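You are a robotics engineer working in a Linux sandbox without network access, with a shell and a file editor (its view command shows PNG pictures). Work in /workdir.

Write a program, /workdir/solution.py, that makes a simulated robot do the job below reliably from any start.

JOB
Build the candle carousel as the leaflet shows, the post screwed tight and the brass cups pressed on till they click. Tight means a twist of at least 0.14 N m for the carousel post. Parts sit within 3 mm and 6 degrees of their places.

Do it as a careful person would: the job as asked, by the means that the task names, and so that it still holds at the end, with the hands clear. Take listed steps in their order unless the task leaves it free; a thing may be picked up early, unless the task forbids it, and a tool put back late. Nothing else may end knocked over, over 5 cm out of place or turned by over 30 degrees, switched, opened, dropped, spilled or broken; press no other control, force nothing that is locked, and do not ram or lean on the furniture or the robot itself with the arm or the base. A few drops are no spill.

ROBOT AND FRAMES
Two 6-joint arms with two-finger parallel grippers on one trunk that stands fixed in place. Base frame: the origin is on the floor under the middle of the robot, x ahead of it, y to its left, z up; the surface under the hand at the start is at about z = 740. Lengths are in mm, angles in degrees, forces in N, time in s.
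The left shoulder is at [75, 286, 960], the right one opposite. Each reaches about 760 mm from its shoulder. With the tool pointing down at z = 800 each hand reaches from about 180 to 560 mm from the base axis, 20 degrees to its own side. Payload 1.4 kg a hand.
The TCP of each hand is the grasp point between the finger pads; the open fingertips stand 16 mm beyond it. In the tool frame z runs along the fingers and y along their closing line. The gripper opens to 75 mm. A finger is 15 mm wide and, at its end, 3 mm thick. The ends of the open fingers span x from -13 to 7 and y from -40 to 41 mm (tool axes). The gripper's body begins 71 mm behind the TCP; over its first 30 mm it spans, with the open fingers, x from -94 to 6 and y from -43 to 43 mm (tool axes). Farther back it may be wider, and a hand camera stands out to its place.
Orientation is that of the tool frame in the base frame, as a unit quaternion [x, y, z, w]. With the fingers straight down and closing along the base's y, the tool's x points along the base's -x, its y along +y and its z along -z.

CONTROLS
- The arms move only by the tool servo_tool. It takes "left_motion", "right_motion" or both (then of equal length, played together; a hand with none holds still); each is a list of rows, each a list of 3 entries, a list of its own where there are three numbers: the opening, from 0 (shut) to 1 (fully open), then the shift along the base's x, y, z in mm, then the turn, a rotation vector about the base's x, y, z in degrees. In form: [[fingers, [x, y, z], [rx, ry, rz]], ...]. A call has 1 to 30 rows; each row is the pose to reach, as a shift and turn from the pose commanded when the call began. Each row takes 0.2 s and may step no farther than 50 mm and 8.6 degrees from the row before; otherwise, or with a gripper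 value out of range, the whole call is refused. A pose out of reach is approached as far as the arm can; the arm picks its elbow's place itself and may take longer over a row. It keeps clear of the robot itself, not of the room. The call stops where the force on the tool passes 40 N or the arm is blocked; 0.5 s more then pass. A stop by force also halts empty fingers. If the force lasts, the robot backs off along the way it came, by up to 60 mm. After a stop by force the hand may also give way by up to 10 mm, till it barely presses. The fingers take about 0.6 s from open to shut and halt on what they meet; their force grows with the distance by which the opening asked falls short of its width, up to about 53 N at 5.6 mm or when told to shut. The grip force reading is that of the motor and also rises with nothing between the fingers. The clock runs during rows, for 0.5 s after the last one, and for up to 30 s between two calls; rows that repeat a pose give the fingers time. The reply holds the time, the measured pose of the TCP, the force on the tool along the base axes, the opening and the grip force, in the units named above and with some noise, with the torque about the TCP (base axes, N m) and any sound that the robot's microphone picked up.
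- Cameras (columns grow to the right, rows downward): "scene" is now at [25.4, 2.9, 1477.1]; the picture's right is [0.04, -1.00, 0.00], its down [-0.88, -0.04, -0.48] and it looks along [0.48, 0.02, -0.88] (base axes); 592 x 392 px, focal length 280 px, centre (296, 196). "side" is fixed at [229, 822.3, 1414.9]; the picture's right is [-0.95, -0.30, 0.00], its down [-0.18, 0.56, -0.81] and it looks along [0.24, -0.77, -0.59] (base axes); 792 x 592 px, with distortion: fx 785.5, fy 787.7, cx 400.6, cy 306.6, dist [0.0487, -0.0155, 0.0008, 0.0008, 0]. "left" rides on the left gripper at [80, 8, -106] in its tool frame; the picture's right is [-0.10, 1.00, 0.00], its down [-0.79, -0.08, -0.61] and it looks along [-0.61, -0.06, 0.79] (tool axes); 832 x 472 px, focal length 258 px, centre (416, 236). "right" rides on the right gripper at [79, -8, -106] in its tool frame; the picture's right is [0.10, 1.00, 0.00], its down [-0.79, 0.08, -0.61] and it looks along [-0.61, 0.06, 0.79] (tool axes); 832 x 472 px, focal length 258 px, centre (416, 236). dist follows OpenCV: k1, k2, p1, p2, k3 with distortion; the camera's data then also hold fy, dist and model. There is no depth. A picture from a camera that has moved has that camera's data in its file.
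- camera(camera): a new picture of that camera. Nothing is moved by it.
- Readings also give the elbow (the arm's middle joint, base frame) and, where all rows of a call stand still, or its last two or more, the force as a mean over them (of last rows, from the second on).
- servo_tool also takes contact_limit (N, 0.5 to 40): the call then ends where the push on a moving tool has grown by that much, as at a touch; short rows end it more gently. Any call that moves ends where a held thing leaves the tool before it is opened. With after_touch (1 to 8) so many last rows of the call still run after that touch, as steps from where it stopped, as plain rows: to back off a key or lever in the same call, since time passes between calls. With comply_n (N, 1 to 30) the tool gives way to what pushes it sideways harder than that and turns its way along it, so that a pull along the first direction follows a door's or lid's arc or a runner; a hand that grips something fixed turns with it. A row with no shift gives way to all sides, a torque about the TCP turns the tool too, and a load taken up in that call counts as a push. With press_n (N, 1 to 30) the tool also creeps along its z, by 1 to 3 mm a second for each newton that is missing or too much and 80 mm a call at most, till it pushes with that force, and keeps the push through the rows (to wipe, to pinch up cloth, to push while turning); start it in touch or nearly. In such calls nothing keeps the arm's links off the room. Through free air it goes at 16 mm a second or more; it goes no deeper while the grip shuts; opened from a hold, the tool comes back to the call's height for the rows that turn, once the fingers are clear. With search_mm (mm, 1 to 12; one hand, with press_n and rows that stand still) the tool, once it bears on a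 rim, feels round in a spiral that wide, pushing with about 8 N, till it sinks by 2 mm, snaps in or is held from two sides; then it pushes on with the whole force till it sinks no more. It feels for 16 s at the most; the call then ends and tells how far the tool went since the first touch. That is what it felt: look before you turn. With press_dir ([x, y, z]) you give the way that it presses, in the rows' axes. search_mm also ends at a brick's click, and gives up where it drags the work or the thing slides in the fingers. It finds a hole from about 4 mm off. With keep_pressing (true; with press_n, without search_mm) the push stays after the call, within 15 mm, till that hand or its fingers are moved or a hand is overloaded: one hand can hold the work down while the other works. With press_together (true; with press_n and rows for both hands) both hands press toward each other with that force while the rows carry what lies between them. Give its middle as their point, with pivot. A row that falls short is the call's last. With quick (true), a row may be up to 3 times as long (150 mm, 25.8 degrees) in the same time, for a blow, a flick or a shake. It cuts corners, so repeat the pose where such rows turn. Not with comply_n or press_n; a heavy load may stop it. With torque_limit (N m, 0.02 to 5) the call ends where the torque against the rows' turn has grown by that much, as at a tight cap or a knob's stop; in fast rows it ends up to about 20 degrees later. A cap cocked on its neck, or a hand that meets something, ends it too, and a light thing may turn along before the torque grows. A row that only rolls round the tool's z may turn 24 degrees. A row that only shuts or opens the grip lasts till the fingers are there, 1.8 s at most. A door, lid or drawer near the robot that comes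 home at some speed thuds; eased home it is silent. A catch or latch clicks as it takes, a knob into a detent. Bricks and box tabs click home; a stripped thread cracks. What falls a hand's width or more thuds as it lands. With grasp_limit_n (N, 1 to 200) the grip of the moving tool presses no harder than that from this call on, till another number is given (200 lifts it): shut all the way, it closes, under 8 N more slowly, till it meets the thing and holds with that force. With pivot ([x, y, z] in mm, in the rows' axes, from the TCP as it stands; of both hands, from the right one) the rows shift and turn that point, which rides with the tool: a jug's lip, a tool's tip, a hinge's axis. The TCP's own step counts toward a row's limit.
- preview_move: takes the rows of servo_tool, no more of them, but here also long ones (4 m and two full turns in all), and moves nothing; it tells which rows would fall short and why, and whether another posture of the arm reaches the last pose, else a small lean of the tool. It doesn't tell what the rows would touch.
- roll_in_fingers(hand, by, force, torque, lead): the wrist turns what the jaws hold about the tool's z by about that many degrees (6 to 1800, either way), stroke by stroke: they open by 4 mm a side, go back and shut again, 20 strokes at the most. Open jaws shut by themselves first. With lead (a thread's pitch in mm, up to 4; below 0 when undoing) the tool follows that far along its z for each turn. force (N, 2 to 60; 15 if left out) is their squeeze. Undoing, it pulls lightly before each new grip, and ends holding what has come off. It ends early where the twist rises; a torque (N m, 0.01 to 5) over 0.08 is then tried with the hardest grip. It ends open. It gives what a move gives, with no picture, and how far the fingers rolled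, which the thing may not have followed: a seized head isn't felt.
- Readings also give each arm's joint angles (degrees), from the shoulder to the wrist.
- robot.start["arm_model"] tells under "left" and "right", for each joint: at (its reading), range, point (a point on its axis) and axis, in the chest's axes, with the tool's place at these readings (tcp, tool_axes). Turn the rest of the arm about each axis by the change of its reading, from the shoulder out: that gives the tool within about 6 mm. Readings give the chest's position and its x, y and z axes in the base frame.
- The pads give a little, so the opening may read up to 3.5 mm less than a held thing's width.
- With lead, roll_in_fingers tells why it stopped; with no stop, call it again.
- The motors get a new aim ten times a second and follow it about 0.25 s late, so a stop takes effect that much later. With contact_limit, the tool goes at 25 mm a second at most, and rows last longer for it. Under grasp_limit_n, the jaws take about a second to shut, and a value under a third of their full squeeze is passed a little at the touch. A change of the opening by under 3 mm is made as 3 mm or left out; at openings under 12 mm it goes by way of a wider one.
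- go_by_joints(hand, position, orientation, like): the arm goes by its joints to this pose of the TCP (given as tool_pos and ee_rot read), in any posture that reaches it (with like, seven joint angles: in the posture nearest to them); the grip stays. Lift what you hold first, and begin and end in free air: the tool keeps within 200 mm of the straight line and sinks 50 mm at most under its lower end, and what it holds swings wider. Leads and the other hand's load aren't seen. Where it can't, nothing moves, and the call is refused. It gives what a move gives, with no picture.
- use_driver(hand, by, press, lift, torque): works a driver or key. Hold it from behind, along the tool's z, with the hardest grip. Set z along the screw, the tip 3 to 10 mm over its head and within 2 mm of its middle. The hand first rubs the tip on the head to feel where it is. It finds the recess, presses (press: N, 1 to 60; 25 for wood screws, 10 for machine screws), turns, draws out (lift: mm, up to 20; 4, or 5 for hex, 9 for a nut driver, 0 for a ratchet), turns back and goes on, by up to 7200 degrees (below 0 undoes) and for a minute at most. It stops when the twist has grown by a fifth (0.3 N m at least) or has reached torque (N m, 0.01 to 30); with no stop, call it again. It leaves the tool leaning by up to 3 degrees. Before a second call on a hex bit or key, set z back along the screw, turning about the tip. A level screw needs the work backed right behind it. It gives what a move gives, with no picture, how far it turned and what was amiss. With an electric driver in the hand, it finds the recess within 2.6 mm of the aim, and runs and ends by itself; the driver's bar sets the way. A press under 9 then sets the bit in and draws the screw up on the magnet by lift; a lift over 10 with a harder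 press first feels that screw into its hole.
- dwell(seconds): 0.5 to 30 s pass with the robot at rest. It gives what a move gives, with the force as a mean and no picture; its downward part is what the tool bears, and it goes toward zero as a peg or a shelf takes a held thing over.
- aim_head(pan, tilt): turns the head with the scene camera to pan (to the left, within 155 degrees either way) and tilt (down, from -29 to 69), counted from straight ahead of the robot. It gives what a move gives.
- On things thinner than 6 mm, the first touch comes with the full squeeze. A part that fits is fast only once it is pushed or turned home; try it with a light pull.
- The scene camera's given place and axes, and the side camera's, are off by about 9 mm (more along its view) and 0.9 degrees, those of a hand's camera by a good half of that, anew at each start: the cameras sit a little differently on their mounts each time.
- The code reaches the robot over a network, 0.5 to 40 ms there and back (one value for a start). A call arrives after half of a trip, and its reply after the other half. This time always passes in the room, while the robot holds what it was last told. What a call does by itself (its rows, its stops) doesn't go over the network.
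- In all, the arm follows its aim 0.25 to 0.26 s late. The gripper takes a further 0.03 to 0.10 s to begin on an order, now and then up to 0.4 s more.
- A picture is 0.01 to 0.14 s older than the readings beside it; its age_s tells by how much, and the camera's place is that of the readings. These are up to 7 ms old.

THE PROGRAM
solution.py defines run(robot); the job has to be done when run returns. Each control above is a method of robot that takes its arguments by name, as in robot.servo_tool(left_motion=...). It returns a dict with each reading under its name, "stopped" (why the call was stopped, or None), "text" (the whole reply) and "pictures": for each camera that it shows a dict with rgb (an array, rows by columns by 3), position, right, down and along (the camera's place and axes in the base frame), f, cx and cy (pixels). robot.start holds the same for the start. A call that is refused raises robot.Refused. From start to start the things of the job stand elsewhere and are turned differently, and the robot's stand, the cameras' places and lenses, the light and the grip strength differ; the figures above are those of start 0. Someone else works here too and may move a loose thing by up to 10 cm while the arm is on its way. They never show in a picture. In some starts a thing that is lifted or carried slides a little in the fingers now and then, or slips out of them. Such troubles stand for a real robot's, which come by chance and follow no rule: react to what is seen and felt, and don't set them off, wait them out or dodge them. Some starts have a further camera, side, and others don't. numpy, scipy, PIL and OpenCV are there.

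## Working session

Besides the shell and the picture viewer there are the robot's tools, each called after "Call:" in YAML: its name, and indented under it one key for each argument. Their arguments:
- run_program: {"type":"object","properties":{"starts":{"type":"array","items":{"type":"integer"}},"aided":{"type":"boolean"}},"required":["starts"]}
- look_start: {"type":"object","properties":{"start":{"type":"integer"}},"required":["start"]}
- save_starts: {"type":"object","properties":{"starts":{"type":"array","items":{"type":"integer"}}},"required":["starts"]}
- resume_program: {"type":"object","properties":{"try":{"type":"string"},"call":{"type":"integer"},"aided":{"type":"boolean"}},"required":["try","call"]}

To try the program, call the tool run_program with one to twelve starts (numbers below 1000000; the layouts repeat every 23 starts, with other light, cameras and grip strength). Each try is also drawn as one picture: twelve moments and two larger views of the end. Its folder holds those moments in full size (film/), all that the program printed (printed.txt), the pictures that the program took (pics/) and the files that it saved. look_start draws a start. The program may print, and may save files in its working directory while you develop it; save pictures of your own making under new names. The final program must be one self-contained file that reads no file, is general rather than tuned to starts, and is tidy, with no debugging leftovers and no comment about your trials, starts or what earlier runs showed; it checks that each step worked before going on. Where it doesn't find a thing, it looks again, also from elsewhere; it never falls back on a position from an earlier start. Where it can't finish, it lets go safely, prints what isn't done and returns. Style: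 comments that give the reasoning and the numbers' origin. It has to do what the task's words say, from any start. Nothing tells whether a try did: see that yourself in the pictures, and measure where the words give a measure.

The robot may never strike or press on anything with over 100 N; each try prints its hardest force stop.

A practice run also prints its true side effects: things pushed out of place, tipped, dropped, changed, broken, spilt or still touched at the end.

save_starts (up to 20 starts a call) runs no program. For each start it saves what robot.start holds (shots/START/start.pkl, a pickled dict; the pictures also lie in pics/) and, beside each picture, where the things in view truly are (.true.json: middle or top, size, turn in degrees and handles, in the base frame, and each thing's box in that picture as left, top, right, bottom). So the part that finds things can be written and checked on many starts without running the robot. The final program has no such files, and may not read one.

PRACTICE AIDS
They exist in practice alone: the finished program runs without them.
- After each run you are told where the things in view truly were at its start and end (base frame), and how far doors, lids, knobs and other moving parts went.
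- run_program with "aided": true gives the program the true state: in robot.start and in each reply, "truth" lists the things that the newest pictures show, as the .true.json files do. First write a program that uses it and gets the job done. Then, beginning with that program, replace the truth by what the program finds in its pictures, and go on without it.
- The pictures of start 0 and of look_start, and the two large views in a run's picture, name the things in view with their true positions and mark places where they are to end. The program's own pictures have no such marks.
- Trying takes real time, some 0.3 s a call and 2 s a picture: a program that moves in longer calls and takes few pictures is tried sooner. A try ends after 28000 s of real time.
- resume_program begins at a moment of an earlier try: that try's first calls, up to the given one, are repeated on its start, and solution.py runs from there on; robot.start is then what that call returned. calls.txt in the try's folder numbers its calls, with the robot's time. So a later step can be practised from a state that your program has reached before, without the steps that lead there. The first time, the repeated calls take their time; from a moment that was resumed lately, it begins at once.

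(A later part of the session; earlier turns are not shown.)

```bash
cd /workdir; cat src/c_vision.py
```

```text
# ---------------------------------------------------------------------------------------------
# Pictures
# ---------------------------------------------------------------------------------------------

TABLE_RGB = np.float32([95, 122, 150])  # every picture is balanced so that the table has this


def sample(image, uv):
    uv = np.asarray(uv, np.float32)
    return cv2.remap(image, uv[..., 0], uv[..., 1], cv2.INTER_LINEAR,
                     borderMode=cv2.BORDER_REPLICATE)


class Shot:
    """A hand camera's picture, with the true pose of the camera as far as it is known."""

    def __init__(self, picture, eye):
        self.raw, self.eye = picture["rgb"], eye
        self.f = picture["f"]
        self.centre = np.array([picture["cx"], picture["cy"]]) - 0.5
        self.hidden = np.zeros(self.raw.shape[:2], np.float32)  # 1 where the gripper is
        self.maps = {}

    @cached_property
    def rgb(self):
        rgb = self.raw.astype(np.float32)
        some = rgb[::4, ::4].reshape(-1, 3)
        blue = some[(some[:, 2] > 1.35 * some[:, 0]) & (some[:, 2] > 1.1 * some[:, 1])
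                    & (some[:, 2] > 80)]
        return rgb * (TABLE_RGB / np.median(blue, axis=0)) if len(blue) > 300 else rgb

    @cached_property
    def logs(self):
        """log(R/G), log(G/B), which shade hardly changes, and the log of the brightness."""
        r, g, b = cv2.split(np.log(cv2.GaussianBlur(self.rgb, (0, 0), 0.6) + 4))
        return r - g, g - b, np.maximum(np.maximum(r, g), b) - np.float32(np.log(154))

    def colour(self, name):
        """How well each pixel has a material's colour, from 0 to 1."""
        if name not in self.maps:
            self.maps[name] = COLOURS[name](*self.logs).astype(np.float32)
        return self.maps[name]

    def project(self, points):
        p = (np.asarray(points, float) - self.eye[:3, 3]) @ self.eye[:3, :3]
        return p[..., :2] / np.maximum(p[..., 2:], 1.0) * self.f + self.centre

    def sees(self, uv):
        rows, columns = self.hidden.shape
        inside = (uv > 3).all(-1) & (uv[..., 0] < columns - 4) & (uv[..., 1] < rows - 4)
        return inside & (sample(self.hidden, uv[None])[0] < 0.5)

    def flat(self, image, height, origin, size, cell):
        """The picture laid onto a level plane; the result's rows run along x."""
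        grid = np.array([[0, cell, origin[0]], [cell, 0, origin[1]], [0, 0, height], [0, 0, 1]])
        lens = np.array([[self.f, 0, self.centre[0]], [0, self.f, self.centre[1]], [0, 0, 1]])
        to_picture = lens @ inv(self.eye)[:3] @ grid
        flat = cv2.warpPerspective(image, to_picture, (size[1], size[0]),
                                   flags=cv2.INTER_LINEAR | cv2.WARP_INVERSE_MAP)
        depth = (to_picture[2, 0] * np.arange(size[1]) + to_picture[2, 2]
                 + to_picture[2, 1] * np.arange(size[0])[:, None])
        flat[depth < 20] = 0
        return flat

    def hulls(self, shape, pose):
        return [cv2.convexHull(self.project(apply(pose, piece)).astype(np.float32))[:, 0]
                for piece in shape.pieces]

    def mask(self, shape, pose, grow=0):
        mask = np.zeros(self.hidden.shape, np.uint8)
        for hull in self.hulls(shape, pose):
            cv2.fillConvexPoly(mask, np.int32(np.clip(hull, -3000, 3000) * 8), 1, shift=3)
        return cv2.dilate(mask, np.ones((2 * grow + 1,) * 2, np.uint8)) if grow else mask


def hue(u, v):
    return np.degrees(np.arctan2(u, v))


# u = log(R/G), v = log(G/B), w = log brightness, as Shot.logs gives them. Typical (u, v), read
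# off balanced pictures: table (-.25, -.21), base (.37, .28), post (.27, .40), vane (.11, .30),
# brass (.2, 1), red (1, 0), tree (-.6, .4), fingers and paper (0, 0).
COLOURS = {
    "table": lambda u, v, w: ramp(-u - v, 0.1, 0.3) * ramp(-v, 0.0, 0.1),
    "green": lambda u, v, w: ramp(np.minimum(-u, v + 0.1), 0.08, 0.25),
    "red": lambda u, v, w: ramp(u - 1.2 * np.maximum(v, 0), 0.28, 0.5),
    "brown": lambda u, v, w: (ramp(u + v, 0.1, 0.35) * ramp(hue(u, v), 36, 44)
                              * ramp(hue(u, v), 85, 72)),
    "beech": lambda u, v, w: (ramp(u + v, 0.3, 0.48) * ramp(hue(u, v), 45, 39)
                              * ramp(hue(u, v), 20, 27) * ramp(v, 0.85, 0.65)),
    "birch": lambda u, v, w: (ramp(u + v, 0.12, 0.24) * ramp(hue(u, v), 38, 30)
                              * ramp(hue(u, v), -10, 5) * ramp(v, 0.7, 0.55)),
    "brass": lambda u, v, w: ramp(v - 0.8 * np.abs(u) + 0.18 * ramp(w, -0.5, -0.7), 0.25, 0.45),
    "dark": lambda u, v, w: ramp(w, -0.35, -0.7) * ramp(np.hypot(u, v), 0.26, 0.14),
    "shade": lambda u, v, w: -1.6 * w,
    # When edges are sought, some other colours count half: a tree is nearly black in the hand's
    # shadow, and the hub's glow reddens a vane.
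    "green edge": lambda u, v, w: np.maximum(COLOURS["green"](u, v, w), ramp(w, -1.0, -1.7) / 2),
    "birch edge": lambda u, v, w: (COLOURS["birch"](u, v, w) + ramp(u + v, 0.12, 0.24)
                                   * ramp(hue(u, v), 68, 58) * ramp(hue(u, v), -10, 5)) / 2,
}


def silhouette(shot, shape, pose, spacing=2.5):
    """Points on the outline of a union of convex pieces, and its outward normals there."""
    rings = []
    for piece in shape.pieces:
        uv = shot.project(apply(pose, piece))
        order = cv2.convexHull(uv.astype(np.float32), returnPoints=False)[:, 0]
        corners = uv[order]
        sides = np.roll(corners, -1, axis=0) - corners
        rings.append((piece[order], corners, unit(sides[:, ::-1] * [1, -1]), norm(sides)))
    points, normals = [], []
    for own, (piece, corners, outward, lengths) in enumerate(rings):
        ends = np.r_[0, np.cumsum(lengths)]
        along = np.arange(0.3, ends[-1], max(spacing, ends[-1] / 200))
        k = np.searchsorted(ends, along) - 1
        share = ((along - ends[k]) / lengths[k])[:, None]
        on = piece[k] * (1 - share) + np.roll(piece, -1, axis=0)[k] * share
        beside = shot.project(apply(pose, on)) + 0.8 * outward[k]
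        free = np.ones(len(k), bool)
        for other, (_, corners2, outward2, _) in enumerate(rings):
            if other != own:
                free &= (beside @ outward2.T - (corners2 * outward2).sum(1)).max(1) > 0
        points.append(on[free])
        normals.append(outward[k][free])
    return np.vstack(points), np.vstack(normals)


def mouth_edges(shot, shape, pose):
    """Points round the mouths of holes that face the camera, with normals out of the hole."""
    points, outward = shape.mouths
    world = apply(pose, points)
    facing = unit(shot.eye[:3, 3] - world) @ pose[:3, 2] > 0.25
    along = shot.project(apply(pose, points + 0.1 * np.cross(Z, outward))) - shot.project(world)
    return points[facing], unit(along[:, ::-1] * [-1, 1])[facing]


def seek(shot, uv, normals, colour, reach):
    """Along each normal, the place where a colour ends: offsets in pixels, and weights.

    The colour map only picks the edge. Its exact place is where the picture itself changes
    fastest, which does not depend on thresholds.
    """
    steps = np.arange(-reach - 3, reach + 3.1, 0.5)
    lines = uv[:, None] + steps[:, None] * normals[:, None]
    beside = 0.8 * normals[:, None, ::-1] * [1, -1]
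    rgb, amount = (sum(sample(image, lines + k * beside) for k in (-1, 0, 1)) / 3
                   for image in (shot.rgb, shot.colour(colour)))
    change = norm(ndimage.gaussian_filter1d(rgb, 1.3, axis=1, order=1)) * 2
    fall = ndimage.correlate1d(amount, np.array([1, 1, 1, 1, .5, 0, -.5, -1, -1, -1, -1]) / 4.5,
                               axis=1)
    peak = (change >= np.roll(change, 1, 1)) & (change > np.roll(change, -1, 1))
    merit = (np.clip(fall, 0, 1) * change / (change + 12) * peak * (np.abs(steps) <= reach)
             * np.exp(-0.5 * (steps / reach) ** 2))
    k, rows = np.clip(merit.argmax(1), 1, len(steps) - 2), np.arange(len(uv))
    before, at, after = change[rows, k - 1], change[rows, k], change[rows, k + 1]
    offset = steps[k] + 0.25 * (before - after) / np.minimum(before - 2 * at + after, -1e-6)
    weight = ramp(fall[rows, k], 0.1, 0.4) * ramp(at, 2.5, 10) * (merit[rows, k] > 0)
    return np.where(weight > 0, offset, 0), weight


def find_edges(shot, shape, pose, reach, covered=None):
    """A shape's edges in a picture: (points on the shape, normals, pixels found, weights)."""
    if isinstance(shape, Group):
        covered = np.zeros(shot.hidden.shape, np.uint8) if covered is None else covered.copy()
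        found = []
        for member, at in sorted(shape.others, key=lambda other: norm(
                apply(pose @ other[1], other[0].middle) - shot.eye[:3, 3])):
            points, *rest = find_edges(shot, member, pose @ at, reach, covered)
            found.append((apply(at, points), *rest))
            covered |= shot.mask(member, pose @ at, 1)
        found.append(find_edges(shot, shape.first, pose, reach, covered))
        return [np.concatenate(column) for column in zip(*found)]
    edge = shape.colour + " edge"
    sets = [(*silhouette(shot, shape, pose), edge if edge in COLOURS else shape.colour)]
    if shape.mouths is not None:
        sets.append((*mouth_edges(shot, shape, pose), "shade"))
    found = [(np.zeros((0, 3)), np.zeros((0, 2)), np.zeros((0, 2)), np.zeros(0))]
    for points, normals, colour in sets:
        if not len(points):
            continue
        uv = shot.project(apply(pose, points))
        seen = shot.sees(uv) & (points[:, 2] > shape.hidden_below)
        if covered is not None:
            seen &= sample(covered, uv[None])[0] == 0
        if seen.any():
            offset, weight = seek(shot, uv[seen], normals[seen], colour, reach)
            found.append((points[seen], normals[seen],
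                          uv[seen] + offset[:, None] * normals[seen], weight))
    return [np.concatenate(column) for column in zip(*found)]


def edge_equations(shot, pose, edges, about):
    """How far the edges miss (pixels), and how a twist of the shape about a point changes it."""
    points, normals, pixels, _ = edges
    world = apply(pose, points)
    p = (world - shot.eye[:3, 3]) @ shot.eye[:3, :3]
    slope = np.c_[normals, -(normals * p[:, :2]).sum(1) / p[:, 2]] * shot.f / p[:, 2:]
    slope = slope @ shot.eye[:3, :3].T
    miss = ((shot.project(world) - pixels) * normals).sum(1)
    return miss, np.c_[slope, np.radians(np.cross(world - about, slope))]


EDGE_NOISE = 0.7  # pixels; twice the scatter of one point, since neighbours err alike


class Fit:
    """A shape's pose in one or more pictures, found by pulling its edges onto theirs.

    `spread` tells how far the pose may be from `prior` (one sigma: three shifts of the shape's
    middle and three turns, along `axes`). `share` is the part of the edges in view that lie
    where they should, which tells whether the thing is there at all.
    """

    def __init__(self, shots, shape, prior, spread, reaches=(8, 5, 3, 2, 2), start=None,
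                 axes=np.eye(3), covered=None):
        stiffness = np.kron(np.eye(2), axes[:3, :3]) / np.asarray(spread, float)
        stiffness = stiffness @ stiffness.T
        covered = covered or [None] * len(shots)
        pose = prior if start is None else start
        for reach in reaches:
            self.edges = [find_edges(s, shape, pose, reach, c) for s, c in zip(shots, covered)]
            strength = np.concatenate([e[3] for e in self.edges])
            for width in (reach / 2, reach / 3, reach / 4):
                about = apply(pose, shape.middle)
                miss, slope = map(np.concatenate, zip(*(
                    edge_equations(s, pose, e, about) for s, e in zip(shots, self.edges))))
                weight = strength / (1 + (miss / width) ** 2) ** 2 / EDGE_NOISE ** 2
                self.information = slope.T * weight @ slope
                step = np.linalg.solve(
                    self.information + stiffness,
                    stiffness @ gap(prior, pose, shape.middle) - slope.T @ (weight * miss))
                pose = twist(step, about) @ pose
        self.pose = pose
        self.count = len(miss)
        self.share = ((np.abs(miss) < 1.1) & (strength > 0.2)).sum() / max(len(miss), 20)
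        self.doubt = np.sqrt(np.diag(inv(self.information + stiffness)))


def best_turn(shots, shape, pose, period):
    """The pose turned about its own axis so that its holes lie on the darkest places."""
    points, outward = shape.mouths

    def darkness(turned):
        total = 0.0
        for shot in shots:
            inner, outer = (shot.project(apply(turned, points + k * outward)) for k in (-2.5, 3))
            contrast = np.diff(sample(shot.colour("shade"), np.array([outer, inner])), axis=0)[0]
            total += np.clip(contrast, -1, 1) @ (shot.sees(inner) & shot.sees(outer))
        return total

    return max((pose @ turn(a * Z) for a in np.arange(-period / 2, period / 2, 2)), key=darkness)
```

```bash
cd /workdir; cat src/d_arm.py src/e_calibrate.py
```

```text
# ---------------------------------------------------------------------------------------------
# Arms. Link lengths and joint ranges are those of robot.start["arm_model"]; a posture is the
# six joints that move. `side` is 1 for the left arm and -1 for the right.
# ---------------------------------------------------------------------------------------------

LINKS = np.array([[60, 0, 960], [20, 0, 0], [0, 0, 264.05], [245.05, 0, 60], [74, 0, 0],
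                  [0, 0, 0]])
WRIST = np.array([-44.05, 0, -166.3])  # where the last two axes cross, in the tool frame
FLANGE = shift([166.3, 0, -44.05]) @ turn(90 * Y)
# The elbow is straight at 13.8. Under about 31 the hand drifts by centimetres that the readings
# don't show, so it is kept above that.
LOWEST = np.array([-148, -88, 32, -88, 2, -118.0])
HIGHEST = np.array([173, 118, 175, 88, 178, 118.0])
STIFFNESS = np.array([1.4, 1.4, 1.4, 0.175, 0.175, 0.175])  # N m per degree, from pushing
PLATFORM = np.array([160.0, 893.0])  # front edge (x) and top (z) of the slab that bears the arms


def joint_axes(side):
    return np.array([-side * Z, Y, Y, Y, side * Z, -side * X])


def link_poses(side, postures):
    """The poses of the six links and of the tool, for one posture or an array of them."""
    angles = np.asarray(postures, float) - [0, 0, 90, 0, 90, 0]
    pose, poses = shift(300 * side * Y), []
    for k, axis in enumerate(joint_axes(side)):
        step = np.broadcast_to(shift(LINKS[k]), angles.shape[:-1] + (4, 4)).copy()
        cross, angle = np.cross(np.eye(3), axis), np.radians(angles[..., k, None, None])
        step[..., :3, :3] += np.sin(angle) * cross + (1 - np.cos(angle)) * (cross @ cross)
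        pose = pose @ step
        poses.append(pose)
    return np.stack(poses + [pose @ FLANGE], axis=-3)


def forward(side, postures):
    return link_poses(side, postures)[..., 6, :, :]


def joint_room(postures):
    return np.minimum(postures - LOWEST, HIGHEST - postures).min(-1)


def inverse(side, poses):
    """The elbow-up posture for each tool pose, and the degrees left to the nearest joint stop."""
    upper, lower = LINKS[2, 2], norm(LINKS[3])
    bend = np.arctan2(LINKS[3, 2], LINKS[3, 0])
    wrist = poses[..., :3, :3] @ WRIST + poses[..., :3, 3] - LINKS[0] - 300 * side * Y
    bearing = np.arctan2(wrist[..., 1], wrist[..., 0])
    cos, sin = np.cos(bearing), np.sin(bearing)
    ahead = cos[..., None] * poses[..., 0, :3] + sin[..., None] * poses[..., 1, :3]
    across = cos[..., None] * poses[..., 1, :3] - sin[..., None] * poses[..., 0, :3]
    dip = np.arctan2(-poses[..., 2, 2], ahead[..., 2])
    out = norm(wrist[..., :2]) - LINKS[1, 0] - LINKS[4, 0] * np.cos(dip)
    up = wrist[..., 2] + LINKS[4, 0] * np.sin(dip)
    elbow = np.arccos(np.clip((out**2 + up**2 - upper**2 - lower**2) / (2 * upper * lower), -1, 1))
    shoulder = np.arctan2(out, up) - np.arctan2(lower * np.sin(elbow), upper + lower * np.cos(elbow))
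    postures = np.degrees(np.stack([
        -side * bearing, shoulder, elbow + bend, dip - shoulder - elbow - bend + np.pi / 2,
        np.pi / 2 + side * np.arcsin(np.clip(across[..., 2], -1, 1)),
        -side * np.arctan2(across[..., 0], across[..., 1])], axis=-1))
    return postures, joint_room(postures)


def gravity_torques(side, postures):
    """N m on each joint, from rough masses (kg) at the middles of the links."""
    links = link_poses(side, postures)
    at = links[..., :3, 3]
    masses = [(1.4, (at[..., 1, :] + at[..., 2, :]) / 2), (1.0, (at[..., 2, :] + at[..., 3, :]) / 2),
              (0.45, (at[..., 3, :] + at[..., 4, :]) / 2),
              (0.4, (links[..., 6, :, :] @ [-44, 0, -146, 1])[..., :3]),
              (0.75, (links[..., 6, :, :] @ [-36, 0, -91, 1])[..., :3])]
    return np.stack([
        sum((np.cross(centre - at[..., k, :], -9.81e-3 * mass * Z)
             * (links[..., k, :3, :3] @ axis)).sum(-1) for mass, centre in masses[max(k - 1, 0):])
        for k, axis in enumerate(joint_axes(side))], axis=-1)


def densify(postures, step):
    return np.vstack([np.linspace(a, b, int(np.abs(b - a).max() / step) + 2)[:-1]
                      for a, b in zip(postures, postures[1:])] + [postures[-1]])


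def straight(start, goal, point=(0, 0, 0)):
    """Poses along the way on which a point of the tool goes straight; the start is left out."""
    step = gap(goal, start, point)
    count = int(max(norm(step[:3]) / 10, norm(step[3:]) / 4)) + 1
    return np.array([twist(step * k / count, apply(start, point)) @ start
                     for k in range(1, count + 1)])


def camera_pose(picture):
    pose = shift(picture["position"])
    u, _, v = np.linalg.svd(np.c_[picture["right"], picture["down"], picture["along"]])
    pose[:3, :3] = u @ v
    return pose


class Arm:
    """One arm. Poses are true poses unless they are called readings or aims; postures are
    always as the motors count them."""

    # What separates the readings from the truth: six joint offsets, each joint's sag in degrees
    # per N m, and a twist of the arm's foot. Means and sigmas, from calibrating a dozen arms.
    TYPICAL = np.array([0, 0.5, -0.5, 0, 0, 0, 0, 0.03, 0.03, 0.4, 0.6, 0, 0, 0, 0, 0, -1.2, 0])
    DOUBT = np.array([0.6, 1, 1, 2.5, 2.5, 2.5, 0.01, 0.03, 0.05, 0.25, 0.3, 0.01,
                      12, 6, 6, 0.3, 0.4, 0.01])

    def __init__(self, robot, name):
        self.robot, self.name = robot, name
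        self.side = 1 if name == "left" else -1
        self.shoulder = LINKS[0] + 300 * self.side * Y
        self.errors = self.TYPICAL
        self.opening = 75.0
        self.load, self.load_width = None, 0.0  # the part in the fingers
        self.snaps = 0
        self.note(robot.start)
        self.aim = self.reading
        self.given_mount = inv(self.reading) @ camera_pose(robot.start["pictures"][name])
        self.mount, self.mounts = self.given_mount, []

    def note(self, reply):
        self.reply = reply
        self.reading = shift(reply[self.name + "_tool_pos"])
        self.reading[:3, :3] = Rotation.from_quat(reply[self.name + "_ee_rot"]).as_matrix()
        self.width = reply[self.name + "_gripper_width"]
        self.force = np.array(reply[self.name + "_contact_force"])
        self.snaps += any(line.startswith("heard") and ("snap" in line or "click" in line)
                          for line in reply["text"].split("\n"))

    def joint_errors(self, postures):
        return self.errors[:6] + self.errors[6:12] * gravity_torques(self.side, postures)

    def links(self, postures):
        return (twist(self.errors[12:], self.shoulder)
                @ link_poses(self.side, postures + self.joint_errors(postures)))

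    def tool(self, postures):
        return self.links(postures)[..., 6, :, :]

    def true(self, readings):
        return self.tool(inverse(self.side, readings)[0])

    def solve(self, poses):
        """Postures for tool poses, and the degrees that each leaves to the nearest joint stop."""
        joints = inverse(self.side, inv(twist(self.errors[12:], self.shoulder)) @ poses)[0]
        postures = joints - self.joint_errors(joints - self.errors[:6])
        return postures, joint_room(postures)

    @property
    def pose(self):
        return self.true(self.reading)

    @property
    def posture(self):
        return inverse(self.side, self.reading)[0]

    @property
    def lead(self):
        """How far each joint's aim is ahead of it."""
        return inverse(self.side, self.aim)[0] - self.posture

    def look(self):
        picture = self.robot.camera(camera=self.name)["pictures"][self.name]
        if len(self.mounts) < 7:  # one rounded reading is 0.4 mm off, the median of seven isn't
            self.mounts.append(gap(inv(self.reading) @ camera_pose(picture), self.given_mount))
        self.reading = camera_pose(picture) @ inv(self.given_mount)
        shot = Shot(picture, np.eye(4))
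        shot.arm, shot.reading, shot.width = self, self.reading, self.width
        return self.place(shot)

    def place(self, shot):
        """Gives one of this arm's pictures its pose and its blind area, by the calibration."""
        shot.tool = self.true(shot.reading)
        shot.eye = shot.tool @ self.mount
        shot.hidden = shot.mask(gripper(shot.width), shot.tool, 2).astype(np.float32)
        return shot

    def send(self, aims, **options):
        """Commands rows of poses as the motors read them; returns why it stopped, if it did."""
        for first in range(0, len(aims), 30):
            batch = aims[first:first + 30]
            rows = [[self.opening / 75, *gap(aim, self.aim).reshape(2, 3).tolist()]
                    for aim in batch]
            self.note(self.robot.servo_tool(**{self.name + "_motion": rows}, **options))
            short = self.reply["stopped"] or "out of reach" in self.reply["text"]
            self.aim = self.reading if short else batch[-1]
            if self.load and self.width < self.load_width - 7:
                lost, self.load = self.load, None
                raise Trouble(f"a {lost.kind.name} slipped out of the {self.name} hand")
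            if self.reply["stopped"]:
                return self.reply["stopped"]
        return None

    def follow(self, postures, pace=1.0, **options):
        """Goes through postures at that share of the top speed, easing in and out so that the
        soft joints don't swing on."""
        postures = np.clip(postures, LOWEST - [1, 1, 5, 1, 1, 1], HIGHEST + 1)
        fine = densify(np.vstack([inverse(self.side, self.aim)[0], postures]), 0.5)
        poses = forward(self.side, fine)
        length = np.r_[0, np.cumsum(np.maximum.reduce([
            norm(np.diff(poses[:, :3, 3], axis=0)) / 42,
            norm(rotvec(poses[1:] @ inv(poses[:-1]))) / 8,
            np.abs(np.diff(fine, axis=0))[:, :4].max(1) / 6]))]
        for count in itertools.count(1):
            k = np.arange(1, count + 1)
            done = np.cumsum(np.minimum.reduce([np.full(count, pace), 0.35 * k, 0.2 * k[::-1]]))
            if done[-1] >= length[-1]:
                break
        return self.send(forward(self.side, np.column_stack([
            np.interp(done / done[-1] * length[-1], length, joint) for joint in fine.T])), **options)

    def move(self, goal, pace=0.4, **options):
        """Straight to a pose, which friction lets the hand miss by some mm."""
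        return self.follow(self.solve(straight(self.pose, goal))[0], pace, **options)

    def lean(self, *offsets, rows=3, **options):
        """Shifts the aim through offsets from where it is now. In free air the hand follows to
        within a mm or two; against something fixed the arm is a spring of about 0.7 N/mm."""
        corners = np.vstack([np.zeros(3), *offsets]) @ self.pose[:3, :3] @ self.reading[:3, :3].T
        return self.send([shift(step) @ self.aim for a, b in zip(corners, corners[1:])
                          for step in np.linspace(a, b, rows + 1)[1:]], **options)

    def settle(self, goal, within, tries=3):
        """Moves the aim by what is missing till the hand is there."""
        for _ in range(tries):
            miss = goal[:3, 3] - self.pose[:3, 3]
            if (np.abs(miss) < within).all() or self.lean(np.clip(0.8 * miss, -5, 5), rows=2):
                return

    def spring(self, force, point):
        """The leads with which the joints make a force at a point, and no other."""
        links = self.links(self.posture)[:6]
        axes = np.einsum("kij,kj->ki", links[:, :3, :3], joint_axes(self.side))
        return np.cross(axes, point - links[:, :3, 3]) @ force / 1000 / STIFFNESS

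    def relax(self, lead):
        """Stops pushing: `lead` is what it was in free air."""
        self.follow([self.posture + lead], 0.3)

    def grip(self, opening, force=200):
        self.opening = opening
        if opening:
            self.load = None
        self.send([self.aim] * 2, grasp_limit_n=force)


# ---------------------------------------------------------------------------------------------
# Calibration
# ---------------------------------------------------------------------------------------------

# The part of the table that the arms can reach, as a grid.
CORNER, CELL, GRID = np.array([120.0, -680.0]), 4.0, (180, 360)
RIM = Shape("brown", BASE.pieces)


def find_mount(arm, shots):
    """Where the camera truly sits on the hand, from how the open fingers show in it."""
    old = arm.given_mount
    arm.given_mount = twist(np.median(arm.mounts, axis=0), old[:3, 3]) @ old
    for shot in shots:
        shot.reading = shot.reading @ old @ inv(arm.given_mount)
    views = [Shot({"rgb": s.raw, "f": s.f, "cx": s.centre[0] + 0.5, "cy": s.centre[1] + 0.5},
                  arm.given_mount) for s in shots[:4]]
    for view in views:
        view.hidden[int(view.centre[1] + 0.21 * view.f):] = 1  # the sliders begin here
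    fit = Fit(views, fingers(shots[0].width), np.eye(4), [4, 4, 5, 0.35, 0.35, 0.35],
              (14, 10, 7, 5, 4, 3, 2))
    if fit.share < 0.4:
        raise Trouble(f"the {arm.name} camera does not show the fingers")
    arm.mount = inv(fit.pose) @ arm.given_mount


def spot_base(shots):
    """The base anywhere on the table: the one brown disc that is 200 mm wide."""
    seen = sum(s.flat(1 - s.hidden, TABLE + 15, CORNER, GRID, CELL) for s in shots)
    brown = sum(s.flat((s.colour("brown") - s.colour("table")) * (1 - s.hidden), TABLE + 15,
                       CORNER, GRID, CELL) for s in shots) / (seen + 0.01)
    radius = np.hypot(*np.mgrid[-30:31, -30:31]) * CELL
    disc = np.float32(radius < 95) - ((radius > 105) & (radius < 120))
    score = cv2.filter2D(brown, -1, disc, borderType=cv2.BORDER_CONSTANT)
    return shift([*(CORNER + CELL * np.array(np.unravel_index(score.argmax(), GRID))), TABLE])


def fit_base(shot, guess, spread, reaches):
    """The base in one picture, whichever way it is turned; None if it isn't clearly there."""
    rim = Fit([shot], RIM, guess, spread, reaches)
    if rim.share < 0.3:
        return None
    fit = Fit([shot], BASE, best_turn([shot], BASE, rim.pose, 90), [10, 10, 10, 3, 3, 5],
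              (4, 3, 2, 2))
    return fit if fit.share > 0.55 and fit.count > 110 else None


def calibrate(arms, shots):
    """Finds the joint errors that make all pictures agree on one base, lying on the table."""
    sightings = [(s, fit_base(s, spot_base([s]), [20, 20, 20, 3, 3, 0.1], (16, 11, 7, 5, 3)))
                 for s in shots]
    sightings = [(s, fit) for s, fit in sightings if fit]
    if not sightings:
        raise Trouble("the base is not in sight")
    middle = np.median([fit.pose[:2, 3] for _, fit in sightings], axis=0)
    turns = np.radians([4 * heading(fit.pose[:, 0]) for _, fit in sightings])
    base = shift([*middle, TABLE]) @ turn(np.angle(np.exp(1j * turns).sum(), deg=True) / 4 * Z)
    for _ in range(2):
        base = adjust_arms(arms, sightings, base)
        sightings = [(s, fit_base(s.arm.place(s), base, [5, 5, 5, 1, 1, 0.1], (6, 4, 3)))
                     for s in shots]
        sightings = [(s, fit) for s, fit in sightings if fit]
    for arm in arms:
        if sum(s.arm is arm and norm(fit.pose[:3, 3] - base[:3, 3]) < 6
               for s, fit in sightings) < 4:
            raise Trouble(f"too few pictures of the {arm.name} hand agree on the base")
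    return base


def adjust_arms(arms, sightings, base):
    """One least-squares round over both arms' errors and the base's place and turn."""
    groups = []
    for arm in arms:
        own = [(s, fit) for s, fit in sightings if s.arm is arm]
        if own:
            # The holes repeat every 90 degrees. Backlash adds about 0.6 mm and 0.15 degrees
            # to what a picture leaves open.
            seen = [inv(s.tool) @ fit.pose @ turn(90 * Z * round(
                heading((inv(fit.pose) @ base)[:, 0]) / 90)) for s, fit in own]
            scales = [np.linalg.cholesky(inv(inv(fit.information + 1e-3 * np.eye(6))
                                             + np.diag([0.6**2] * 3 + [0.15**2] * 3))).T
                      for _, fit in own]
            groups.append((arm, np.array([s.reading for s, _ in own]), np.array(seen),
                           np.array(scales)))

    def moved(x):
        return twist([x[0], x[1], 0, 0, 0, x[2]], base[:3, 3]) @ base

    def misses(x):
        target, result = moved(x), []
        for (arm, readings, seen, scales), scaled in zip(groups, np.split(x[3:], len(groups))):
            arm.errors = Arm.TYPICAL + scaled * Arm.DOUBT
            found = arm.true(readings) @ seen
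            miss = np.c_[(found - target)[:, :3] @ [*BASE.middle, 1], rotvec(found @ inv(target))]
            # In the middle of the workspace the fingertips are within a few mm of their reading.
            middle = tool_pose([400, 150 * arm.side, 800])
            result += [np.einsum("nij,nj->ni", scales, miss).ravel(), scaled,
                       gap(arm.true(middle), middle)[:3] / 3]
        return np.concatenate(result)

    x = np.zeros(3 + len(Arm.DOUBT) * len(groups))
    for loss in ("soft_l1", "cauchy"):
        x = least_squares(misses, x, loss=loss, f_scale=2.5, max_nfev=20).x
    misses(x)
    return moved(x)
```

```bash
cd /workdir; cat src/f_parts.py src/g_world.py src/h_plan.py
```

```text
# ---------------------------------------------------------------------------------------------
# The kinds of parts, and finding them
# ---------------------------------------------------------------------------------------------

def leaning(angle):
    """Which way is up, in a round part's frame, when its axis leans by this much."""
    return apply(turn(angle * Y), Z)


class Kind:
    """`rests` are the ways a part can lie: which way is up in its frame, and the heights of
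    its lowest point above the table (on a rack or on the base it is not 0). They are the faces
    of the part's hull that have its centre of mass above them."""

    def __init__(self, name, shape, count, rests):
        self.name, self.shape, self.count, self.rests = name, shape, count, rests
        self.round = shape is not VANE

    def resting(self, up, yaw=0.0, place=(0, 0), height=0.0):
        """The pose in which the part rests with its middle over a place."""
        up = unit(np.array(up, float))
        pose = turn(yaw * Z) @ turn(swing(up, Z) if up[2] > -0.999 else 180 * X)
        return shift([*(place - apply(pose, self.shape.middle)[:2]),
                      TABLE + height - apply(pose, self.shape.corners)[:, 2].min()]) @ pose


ON_SIDE, BLADE_FLAT = (0.106, -0.982, 0.159), (-0.16, -0.54, 0.83)  # the usual rests of a vane
KINDS = {kind.name: kind for kind in (
    Kind("post", POST, 1, [(Z, [0]), (leaning(92), [0, 20])]),
    Kind("tree", TREE, 4, [(Z, [0, 20]), (leaning(101), [0, 20])]),
    Kind("cup", CUP, 4, [(Z, [0, 20]), (leaning(90), [0, 20]), (-Z, [0, 20])]),
    Kind("candle", CANDLE, 4, [(Z, [0, 6]), (leaning(90), [0, 20])]),
    Kind("hub", HUB, 1, [(Z, [0, 20]), (leaning(90), [0]), (-Z, [0, 20])]),
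    Kind("vane", VANE, 6, [(ON_SIDE, [0, 20]), (BLADE_FLAT, [0, 10, 20]), ((-0.05, 0, 1), [11]),
                           ((0.132, 0.991, 0), [0]), ((-0.1, 0.5, -0.86), [0, 20])]))}
LEVELS = np.arange(0, 133, CELL)  # heights above the table; the post's wood ends at 124


class Survey:
    """Several pictures merged into a grid of small cubes over the table.

    For each colour a cube holds the pictures' vote, from 1 (all show that colour there) to -1
    (all show bare table behind it). Any other colour may be something in the way, so it counts
    only a third against.
    """

    def __init__(self, shots):
        self.shots = shots
        names = ["table", "brown", "beech", "green", "brass", "red", "birch"]
        sums = np.zeros((len(LEVELS), *GRID, len(names) + 1), np.float32)
        cells = CORNER + CELL * np.moveaxis(np.indices(GRID), 0, -1)
        for shot in shots:
            seen = 1 - shot.hidden
            layers = np.dstack([shot.colour(name) * seen for name in names] + [seen])
            nearness = np.float32(200**2 / (200**2 + norm(cells - shot.eye[:2, 3]) ** 2))
            for k, level in enumerate(LEVELS):
                flat = np.dstack([shot.flat(layers[..., c:c + 4].copy(), TABLE + level, CORNER,
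                                            GRID, CELL) for c in (0, 4)])
                sums[k] += flat * nearness[..., None]
        self.shares = dict(zip(names, np.moveaxis(sums[..., :-1] / (sums[..., -1:] + 0.05), -1, 0)))

    def votes(self, colour):
        own, table = self.shares[colour], self.shares["table"]
        return own - table - (1 - own - table) / 3

    def presence(self, shape, pose):
        """The mean vote for a shape's colour inside it."""
        cubes = (apply(pose, shape.core) - [*CORNER, TABLE])[:, [2, 0, 1]] / CELL
        return ndimage.map_coordinates(self.votes(shape.colour), cubes.T, order=1).mean()

    def guesses(self, kind):
        """Resting poses in which a kind's shape covers its colour and little else, best first."""
        votes = self.votes(kind.shape.colour)
        seeds = np.argwhere(votes[:12].max(0) > 0.25)
        votes = np.pad(votes, ((0, 30), (30, 30), (30, 30)), constant_values=-1)
        strides = np.array([votes.shape[2], 1, votes[0].size])
        anchors = (seeds + 30) @ strides[:2]
        guesses = []
        for rest, (up, heights) in enumerate(kind.rests):
            yaws = [0] if kind.round and abs(up[2]) > 0.99 else range(0, 360, 8)
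            poses = [kind.resting(up, yaw, height=h) for h in heights for yaw in yaws]
            scores = np.zeros((len(poses), len(seeds)))
            for score, pose in zip(scores, poses):
                for points, sign in ((kind.shape.core, 1), (kind.shape.halo, -1)):
                    cubes = np.rint((apply(pose, points) - TABLE * Z) / CELL).astype(int)
                    cubes = cubes[cubes[:, 2] >= 0]
                    score += sign * votes.ravel()[anchors[:, None] + cubes @ strides].mean(1)
            best, left = scores.argmax(0), scores.max(0)
            for _ in range(kind.count + 4):
                if not len(left) or left.max() < 0.45:
                    break
                k = left.argmax()
                guesses.append((left[k], shift([*(CORNER + CELL * seeds[k]), 0]) @ poses[best[k]]))
                left[norm(seeds - seeds[k]) * CELL < 20] = 0
        return sorted(guesses, key=lambda guess: -guess[0])

    def confirm(self, kind, pose):
        """Fits a guess to the pictures that show it best; returns the pose and how well it fits."""
        core = apply(pose, kind.shape.core)
        showing = [(s.sees(s.project(core)).mean() - norm(s.eye[:3, 3] - core[0]) / 1000, k)
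                   for k, s in enumerate(self.shots) if s.sees(s.project(core)).mean() > 0.7]
        shots = [self.shots[k] for _, k in sorted(showing, reverse=True)[:4]]
        if not shots:
            return pose, 0.0
        lean = 0.3 if kind.round and abs(pose[2, 2]) > 0.99 else 6
        pose = Fit(shots, kind.shape, pose, [4, 4, 0.3, lean, lean, 6], (5, 3, 2)).pose
        shares = sorted(Fit([s], kind.shape, pose, [1.5, 1.5, 1.5, 1, 1, 1], (3, 2)).share
                        for s in shots)
        return pose, np.mean(shares[-3:])

    def find(self, kind, taken):
        """The poses of the parts of one kind, the surest first, leaving out those in `taken`."""
        checked = []
        for score, pose in self.guesses(kind):
            rivals = [c[0] for c in checked if overlap(kind, pose, c[1])]
            if any(overlap(kind, pose, other) for other in taken) or max(rivals + [0]) > 1.9 + score:
                continue
            pose, share = self.confirm(kind, pose)
            if score > 0.55 and share > 0.45:
                # A hub or cup looks much the same upside down, but is rarely so.
                checked.append((score + 2 * share + 0.3 * (kind.round and tilt(pose) < 10), pose))
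        found = []
        for _, pose in sorted(checked, key=lambda c: -c[0]):
            if not any(overlap(kind, pose, other) for other in found):
                found.append(pose)
        return found[:kind.count - len(taken)]


def overlap(kind, pose, other):
    return (kind.shape.distance(apply(inv(other) @ pose, kind.shape.core)) < 4).mean() > 0.25


# ---------------------------------------------------------------------------------------------
# What stands on the table, and how much room it leaves
# ---------------------------------------------------------------------------------------------

def map_clutter(shots, known):
    """Points on everything that is neither table nor part, and the cells of bare table.

    A cube is empty if pictures show bare table behind it, and nothing floats. Pixels that show
    known parts say nothing either way.
    """
    sums = np.zeros((len(LEVELS), *GRID, 3), np.float32)
    for shot in shots:
        seen = (1 - shot.hidden) * (sum(shot.mask(shape, pose, 4) for shape, pose in known) == 0)
        wood = np.maximum(shot.colour("brown"), shot.colour("beech"))
        layers = np.dstack([seen, shot.colour("table") * seen, wood * seen]).astype(np.float32)
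        for k, level in enumerate(LEVELS):
            sums[k] += shot.flat(layers, TABLE + level, CORNER, GRID, CELL)
    seen, table, wood = np.moveaxis(sums, -1, 0)
    solid = table < 0.3 + 0.1 * seen
    top = np.zeros(GRID, np.uint8)
    bare = ndimage.binary_opening(~solid[0], np.ones((5, 5)))
    cv2.fillConvexPoly(top, cv2.convexHull(np.argwhere(bare)[:, ::-1].astype(np.int32)), 1)
    top = ndimage.binary_erosion(top, iterations=3, border_value=1)
    solid[0] = ndimage.binary_opening(solid[0] & top & (seen[0] > 0.9), np.ones((2, 2)))
    for shape, pose in known:
        cells = np.argwhere(solid[0])
        near = shape.distance(apply(inv(pose), np.c_[CORNER + CELL * cells,
                                                     np.full(len(cells), TABLE + 3)])) < 3
        solid[0][tuple(cells[near].T)] = False
    heights = np.cumprod(solid, axis=0).sum(0) * CELL + CELL * solid[0]
    blobs, count = ndimage.label(solid[0])
    for blob in (blobs == k + 1 for k in range(count)):
        if blob.sum() < 40:
            heights[blob] = 92  # a small foot may bear a wire that is too thin to carve
        elif blob.sum() < 1000 and wood[0][blob].sum() > 0.5 * seen[0][blob].sum():
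            heights[blob] = np.minimum(heights[blob], 21)  # the racks are 20 mm high
        elif blob.sum() > 1000:
            # A leaflet hides the table behind it. It leans back by 25 to 30 degrees.
            slope = 2.2 * CELL * np.cumsum(blob, axis=0)
            heights[blob] = np.where(heights > LEVELS[-1] + CELL, np.minimum(slope, 230),
                                     np.minimum(heights, slope + 20))[blob]
    columns = heights[..., None] > np.arange(0, 240, CELL)
    shell = np.argwhere(columns & ~ndimage.binary_erosion(columns, border_value=1))
    return shell * CELL + [*CORNER, TABLE], top & ~solid[0]


def ball_grid(xs, ys, zs, radius):
    return np.c_[box(xs, ys, zs), np.full(len(xs) * len(ys) * len(zs), float(radius))]


def finger_balls(width):
    """Balls (x, y, z, radius) that fill the fingers, in the tool frame."""
    rows = [(14.4, 5, -2.6, 3, 1.6), (10, 4, -7, 3, 2.2), (4, 3.5, -12, 3, 2.8),
            (-3, 3, -16, 3, 3.4), (-12, 2.5, -21, 4, 4.4), (-24, 0, -24, 3, 7), (-40, -3, -33, 3, 10)]
    return np.vstack([ball_grid(np.linspace(near, far, count), [s * (width / 2 + r)], [z], r)
                      for z, near, far, count, r in rows for s in (-1, 1)])


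def hand_balls(width):
    """The same for the rest of the hand: sliders, body, motor, wrist and camera."""
    slider = width / 2 + 17
    return np.vstack([
        ball_grid([-58, -40, -22, -3], [-slider, -slider / 3, slider / 3, slider], [-64], 11),
        ball_grid(np.linspace(-81, -7, 5), np.linspace(-36, 36, 5), [-86], 16),
        [[-44, 0, -118, 34], [*WRIST, 48], [88, 0, -114, 24], [55, 0, -135, 20], [20, 0, -135, 20]]])


FOREARM = np.r_[ball_grid([-180, -120, -60], [0], [-30], 50), ball_grid([0, 40], [0], [0], 50)]


class Part:
    """A thing on the table. Once it is built in, it has a `seat`, and `home` is its pose on
    what bears it. `held` is its pose in the tool frame while it is carried."""

    def __init__(self, kind, pose):
        self.kind, self.shape, self.pose = kind, kind.shape, pose
        self.seat = self.home = self.held = self.gripped = self.choice = None
        self.failures = np.zeros(2 * len(GRASPS[kind.name]))  # by arm and grasp

    @property
    def showing(self):
        """Its shape without what is hidden in its seat, or in the candles' rack."""
        if self.seat:
            return self.shape.sunk(self.seat.hides)
        in_rack = self.shape is CANDLE and tilt(self.pose) < 10 and self.pose[2, 3] > TABLE + 2.5
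        return self.shape.sunk(14) if in_rack else self.shape


class Room:
    """Tells how far an arm keeps from everything, as things stand now."""

    AMPLE = 25.0  # more clearance than this isn't worth telling apart

    def __init__(self, clutter, base, parts):
        self.base = base[:3, 3]
        self.tree = cKDTree(np.vstack([clutter, [self.base]]
                                      + [apply(part.pose, part.shape.skin) for part in parts]))

    def from_things(self, points, reach):
        """Distances from everything but the table itself."""
        slab = np.abs(points - [0, 0, PLATFORM[1] - 30]) - [PLATFORM[0], 430, 30]
        base = np.stack([norm(points[..., :2] - self.base[:2]) - 100,
                         points[..., 2] - TABLE - 20], axis=-1)
        return np.minimum.reduce([self.tree.query(points, distance_upper_bound=reach)[0],
                                  norm(np.maximum(slab, 0)), norm(np.maximum(base, 0))])

    def around(self, poses, balls, rise=0.0):
        """For each pose, the clearance of balls that ride on it, after lifting them by `rise`."""
        points = np.c_[balls[:, :3], np.ones(len(balls))] @ poses[..., :3, :].swapaxes(-1, -2)
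        points[..., 2] += rise
        room = np.minimum(self.from_things(points, balls[:, 3].max() + self.AMPLE),
                          points[..., 2] - TABLE) - balls[:, 3]
        return np.minimum(room.min(-1), self.AMPLE)

    def clearance(self, arm, postures, width, load=None, fingers_rise=0.0):
        """For each posture. `load` is points on a held part, in the tool frame."""
        links = arm.links(postures)
        tools = links[..., 6, :, :]
        rooms = [self.around(tools, finger_balls(width), fingers_rise),
                 self.around(tools, hand_balls(width)),
                 self.around(links[..., 3, :, :], FOREARM)]
        if load is not None:
            rooms.append(self.around(tools, np.c_[load, np.full(len(load), 2.0)]))
        return np.min(rooms, axis=0)


# ---------------------------------------------------------------------------------------------
# Planning: which hand takes which part how, and where it is set down on the way if need be
# ---------------------------------------------------------------------------------------------

PAD = np.array([0.5, 0, 11.5])  # the middle of the pads' ends, 4.5 mm short of the tips
SPINS = np.array([turn(a * Z) for a in range(0, 360, 12)])


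class Grasp:
    """`pose` is the tool in the part's frame, `width` what lies between the pads."""

    def __init__(self, at, orientation, pitch, width, gap_, cost):
        self.pose = shift(at) @ orientation @ tool_pose(np.zeros(3), 0, pitch) @ shift(-PAD)
        self.width, self.opening, self.cost = width, width + 2 * gap_, cost
        # Beyond a pitch of 20 the camera sees a seat too flatly to tell how far away it is.
        self.awkward = max(pitch - 20, 0) / 7


def round_grasps(height, width, steepest=45):
    """Across the axis. Pitches beyond `steepest` only serve to turn a fallen part over."""
    pitches = [-45, -30, -15, 0, 10, 20, 30, 38, 45, 55, 75, 90, 105, 125, 135, 150, 170, 195, 225]
    return [Grasp(height * Z, np.eye(4), pitch, width, 7,
                  min(abs(pitch - 15) / 40, 1) + (abs(pitch) > steepest)) for pitch in pitches]


def vane_grasps():
    """The bar by its sides from above, as it has to be put in, or by its top and bottom.

    With the camera on the tenon's side, the tenon and its slot are in view.
    """
    grasps = []
    for yaw, pitch in itertools.product((0, 180), (-20, 0, 15, 28, 38)):
        cost = abs(pitch - 10) / 50
        grasps.append(Grasp([11 if yaw == 0 else 16, 0, 8.5], turn(yaw * Z), pitch, 10, 5,
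                            cost + yaw / 150))
        for side in (-1, 1):
            grasps.append(Grasp([21 if yaw else 19, 2 * side, 6],
                                turn(-90 * side * X) @ turn(yaw * Z), pitch, 12, 5, cost))
    return grasps


# Trees are held by their widest tier, the post by its neck.
GRASPS = {"post": round_grasps(90, 19.5), "tree": round_grasps(14, 28.5), "cup": round_grasps(10, 24),
          "candle": round_grasps(45, 14, 60), "hub": round_grasps(18, 56), "vane": vane_grasps()}


def way_out(tools):
    """The steepest way up on which open fingers stay beside what they have let go."""
    closing = tools[..., :3, 1]
    return unit(Z - closing * closing[..., 2:])


def lifted(tools, distance):
    tools = tools.copy()
    tools[..., :3, 3] += distance * way_out(tools)
    return tools


def stances(arm, kind, grasps, poses, room):
    """For each pose of a part and each grasp: the cost of the best stance, and its tool pose."""
    spins = SPINS if kind.round else SPINS[:1]
    costs, best = [], []
    for grasp in grasps:
        tools = (np.array(poses)[:, None] @ spins @ grasp.pose).reshape(-1, 4, 4)
        cost = np.full(len(tools), np.inf)
        k = np.flatnonzero((tools[:, 2, 2] < -0.4) & (np.abs(tools[:, 2, 1]) < (
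            0.12 if kind.round else 0.85)))
        if len(k):
            postures, slack = arm.solve(tools[k])
            above, slack_above = arm.solve(lifted(tools[k], 35))
            slack = np.minimum(slack, slack_above + 2)
            k, postures, above, slack = (v[slack > 3] for v in (k, postures, above, slack))
        if len(k):
            # Fingertips have to come close to what is under them, but to nothing beside them.
            free = room.clearance(arm, np.array([postures, above]), grasp.opening,
                                  fingers_rise=11).min(0)
            fits = (free > 3) & (room.around(tools[k], finger_balls(grasp.opening)) > 0.8)
            cost[k] = np.where(fits, 4 * ramp(free, 16, 3) ** 2 + 1.5 * ramp(slack, 14, 3) ** 2
                               + np.abs(postures[:, 5]) / 400, np.inf)
        cost = cost.reshape(len(poses), -1)
        costs.append(cost.min(1) + grasp.cost / 2)
        best.append(tools.reshape(len(poses), -1, 4, 4)[np.arange(len(poses)), cost.argmin(1)])
    return np.stack(costs, axis=1), np.stack(best, axis=1)


def resting_places(kind, part, room, bare):
    """Poses on free spots of the table in which the part can be set down, with their risks."""
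    spots = box(range(220, 600, 20), range(-400, 401, 20), [TABLE + 20])
    cells = tuple(np.int32((spots[:, :2] - CORNER) / CELL).T)
    free = np.minimum(room.from_things(spots, 99), CELL * ndimage.distance_transform_edt(bare)[cells])
    # Roomy spots that both arms reach are best; they are taken well apart.
    merit = np.minimum(free, 80) - norm(spots[:, :2] - [340, 0]) / 10
    places = [apply(part.pose, kind.shape.middle)[:2]]
    while len(places) < 14 and merit.max() > -99:
        places.append(spots[merit.argmax(), :2])
        merit[(norm(spots[:, :2] - places[-1]) < 55) | (free < 28)] = -np.inf
    if kind.round:
        rests = [(Z, 0, [0])]
        if tilt(part.pose) > 20:
            rests.append((kind.rests[1][0], 1, range(0, 360, 30)))
    else:
        rests = [(up, 0, range(0, 360, 24)) for up in (BLADE_FLAT, ON_SIDE)]
    poses = np.array([kind.resting(up, yaw, place) for up, _, yaws in rests for yaw in yaws
                      for place in places])
    risks = np.array([risk for _, risk, yaws in rests for _ in yaws for _ in places], float)
    points = np.c_[kind.shape.core, np.ones(len(kind.shape.core))] @ poses[:, :3].swapaxes(1, 2)
    free = np.minimum(room.from_things(points, 30), norm(points[..., :2] - room.base[:2]) - 100)
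    free = free.min(1) - 3
    cells = np.clip(np.int32((points[..., :2] - CORNER) / CELL), 0, np.subtract(GRID, 1))
    good = (free > 8) & bare[cells[..., 0], cells[..., 1]].all(1)
    return list(poses[good]), (risks + ramp(free, 20, 8))[good]


class Leg:
    """One carry: an arm takes the part with `grasp` at tool pose `take` and lets go at `put`."""

    EFFORT = 2.0  # a further carry is worth this much in stance costs

    def __init__(self, arms, part, seats, room, places=(), risks=()):
        """The first carry of the cheapest chain from the part's pose to any of the seats."""
        grasps = GRASPS[part.kind.name]
        poses = [part.pose, *(seat.pose for seat in seats), *places]
        costs, tools = (np.concatenate(both, axis=1) for both in zip(*(
            stances(arm, part.kind, grasps, poses, room) for arm in arms)))
        costs[:1 + len(seats)] += part.failures
        costs[1:1 + len(seats)] += [grasp.awkward for grasp in grasps] * len(arms)
        to_go = np.r_[np.inf, np.zeros(len(seats)), np.full(len(places), np.inf)]
        for _ in range(4):
            onward = costs + (costs + to_go[:, None]).min(0) + self.EFFORT
            to_go[1 + len(seats):] = onward[1 + len(seats):].min(1) + risks
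        self.part = part
        self.choice = part.choice if any(arm.load is part for arm in arms) else onward[0].argmin()
        self.arm, self.grasp = arms[self.choice // len(grasps)], grasps[self.choice % len(grasps)]
        costs, tools = costs[:, self.choice], tools[:, self.choice]
        if self.arm.load is part:
            # It goes on as it lies in the fingers; any place is better than none.
            actual = copy.copy(self.grasp)
            actual.pose = inv(part.held)
            costs, tools = (v[:, 0] for v in stances(self.arm, part.kind, [actual], poses, room))
            costs[0], costs[1:1 + len(seats)] = 0, costs[1:1 + len(seats)] + part.failures[self.choice]
            to_go[1:] = np.minimum(to_go[1:], 50)
        goal = (costs + to_go).argmin()
        self.cost = costs[0] + costs[goal] + to_go[goal] + self.EFFORT
        self.take, self.put = tools[0], tools[goal]
        self.goal, self.seat = poses[goal], seats[goal - 1] if 0 < goal <= len(seats) else None


def raised(arm, posture, height):
    """Postures that take the TCP up to a height: straight up as far as the arm reaches, then
    on by turning the shoulder."""
    pose = arm.tool(posture)
    steps = [shift(dz * Z) @ pose for dz in np.arange(0, max(height - pose[2, 3], 0) + 10, 10)]
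    postures, slack = arm.solve(np.array(steps))
    postures = np.vstack([posture, postures[1:][np.minimum.accumulate(slack[1:]) > 1]])
    while arm.tool(postures[-1])[2, 3] < height - 5 and postures[-1, 1] > -40:
        postures = np.vstack([postures, np.clip(postures[-1] + [0, -2, 0, 2, 0, 0], -999, HIGHEST - 1)])
    return postures


def route(arm, goal, room, load=None, over=95):
    """A way through the joints to a posture: up, across and down, no higher than it has to be.

    Far moves keep `over` mm above the table: 95 clears any loose part, wherever it has been put.
    """
    start = arm.posture
    hang = 16 if load is None else max(16, arm.pose[2, 3] - apply(arm.pose, load)[:, 2].min())
    far = norm(gap(arm.tool(goal), arm.pose)[:3]) > 40 or np.abs(goal - start).max() > 15
    lowest = TABLE + over + hang if far else 0
    heights = [lowest, *range(int(max(lowest, 850)) + 25, 1100, 25)]
    detours = [np.zeros(6)] + [np.array([swerve, -20 * pull, 25 * pull, -5 * pull, 0, 0])
                               for pull in (1, 0, 2) for swerve in (0, -20, 20) if pull or swerve]
    ends = room.clearance(arm, np.array([start, goal]), arm.opening, load).min()
    best = (-np.inf, None)
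    for detour, height in itertools.product(detours, heights):
        up, down = raised(arm, start, height), raised(arm, goal, height)[::-1]
        via = np.clip((up[-1] + down[0]) / 2 + detour, LOWEST + 1, HIGHEST - 1)
        across = densify(np.array([up[-1], via, down[0]]), 1.0)
        path = densify(np.vstack([up, across, down]), 1.0)
        if arm.tool(across)[:, 2, 3].min() < lowest - 15:
            continue
        free = room.clearance(arm, path, arm.opening, load).min()
        if free > min(ends - 2.5, 15) and room.clearance(
                arm, across, arm.opening, load).min() > (15 if far else ends - 2.5):
            return path
        best = max(best, (free, path), key=lambda option: option[0])
    if best[0] < min(ends - 3, 5):
        raise Trouble(f"no clear way for the {arm.name} arm")
    return best[1]
```

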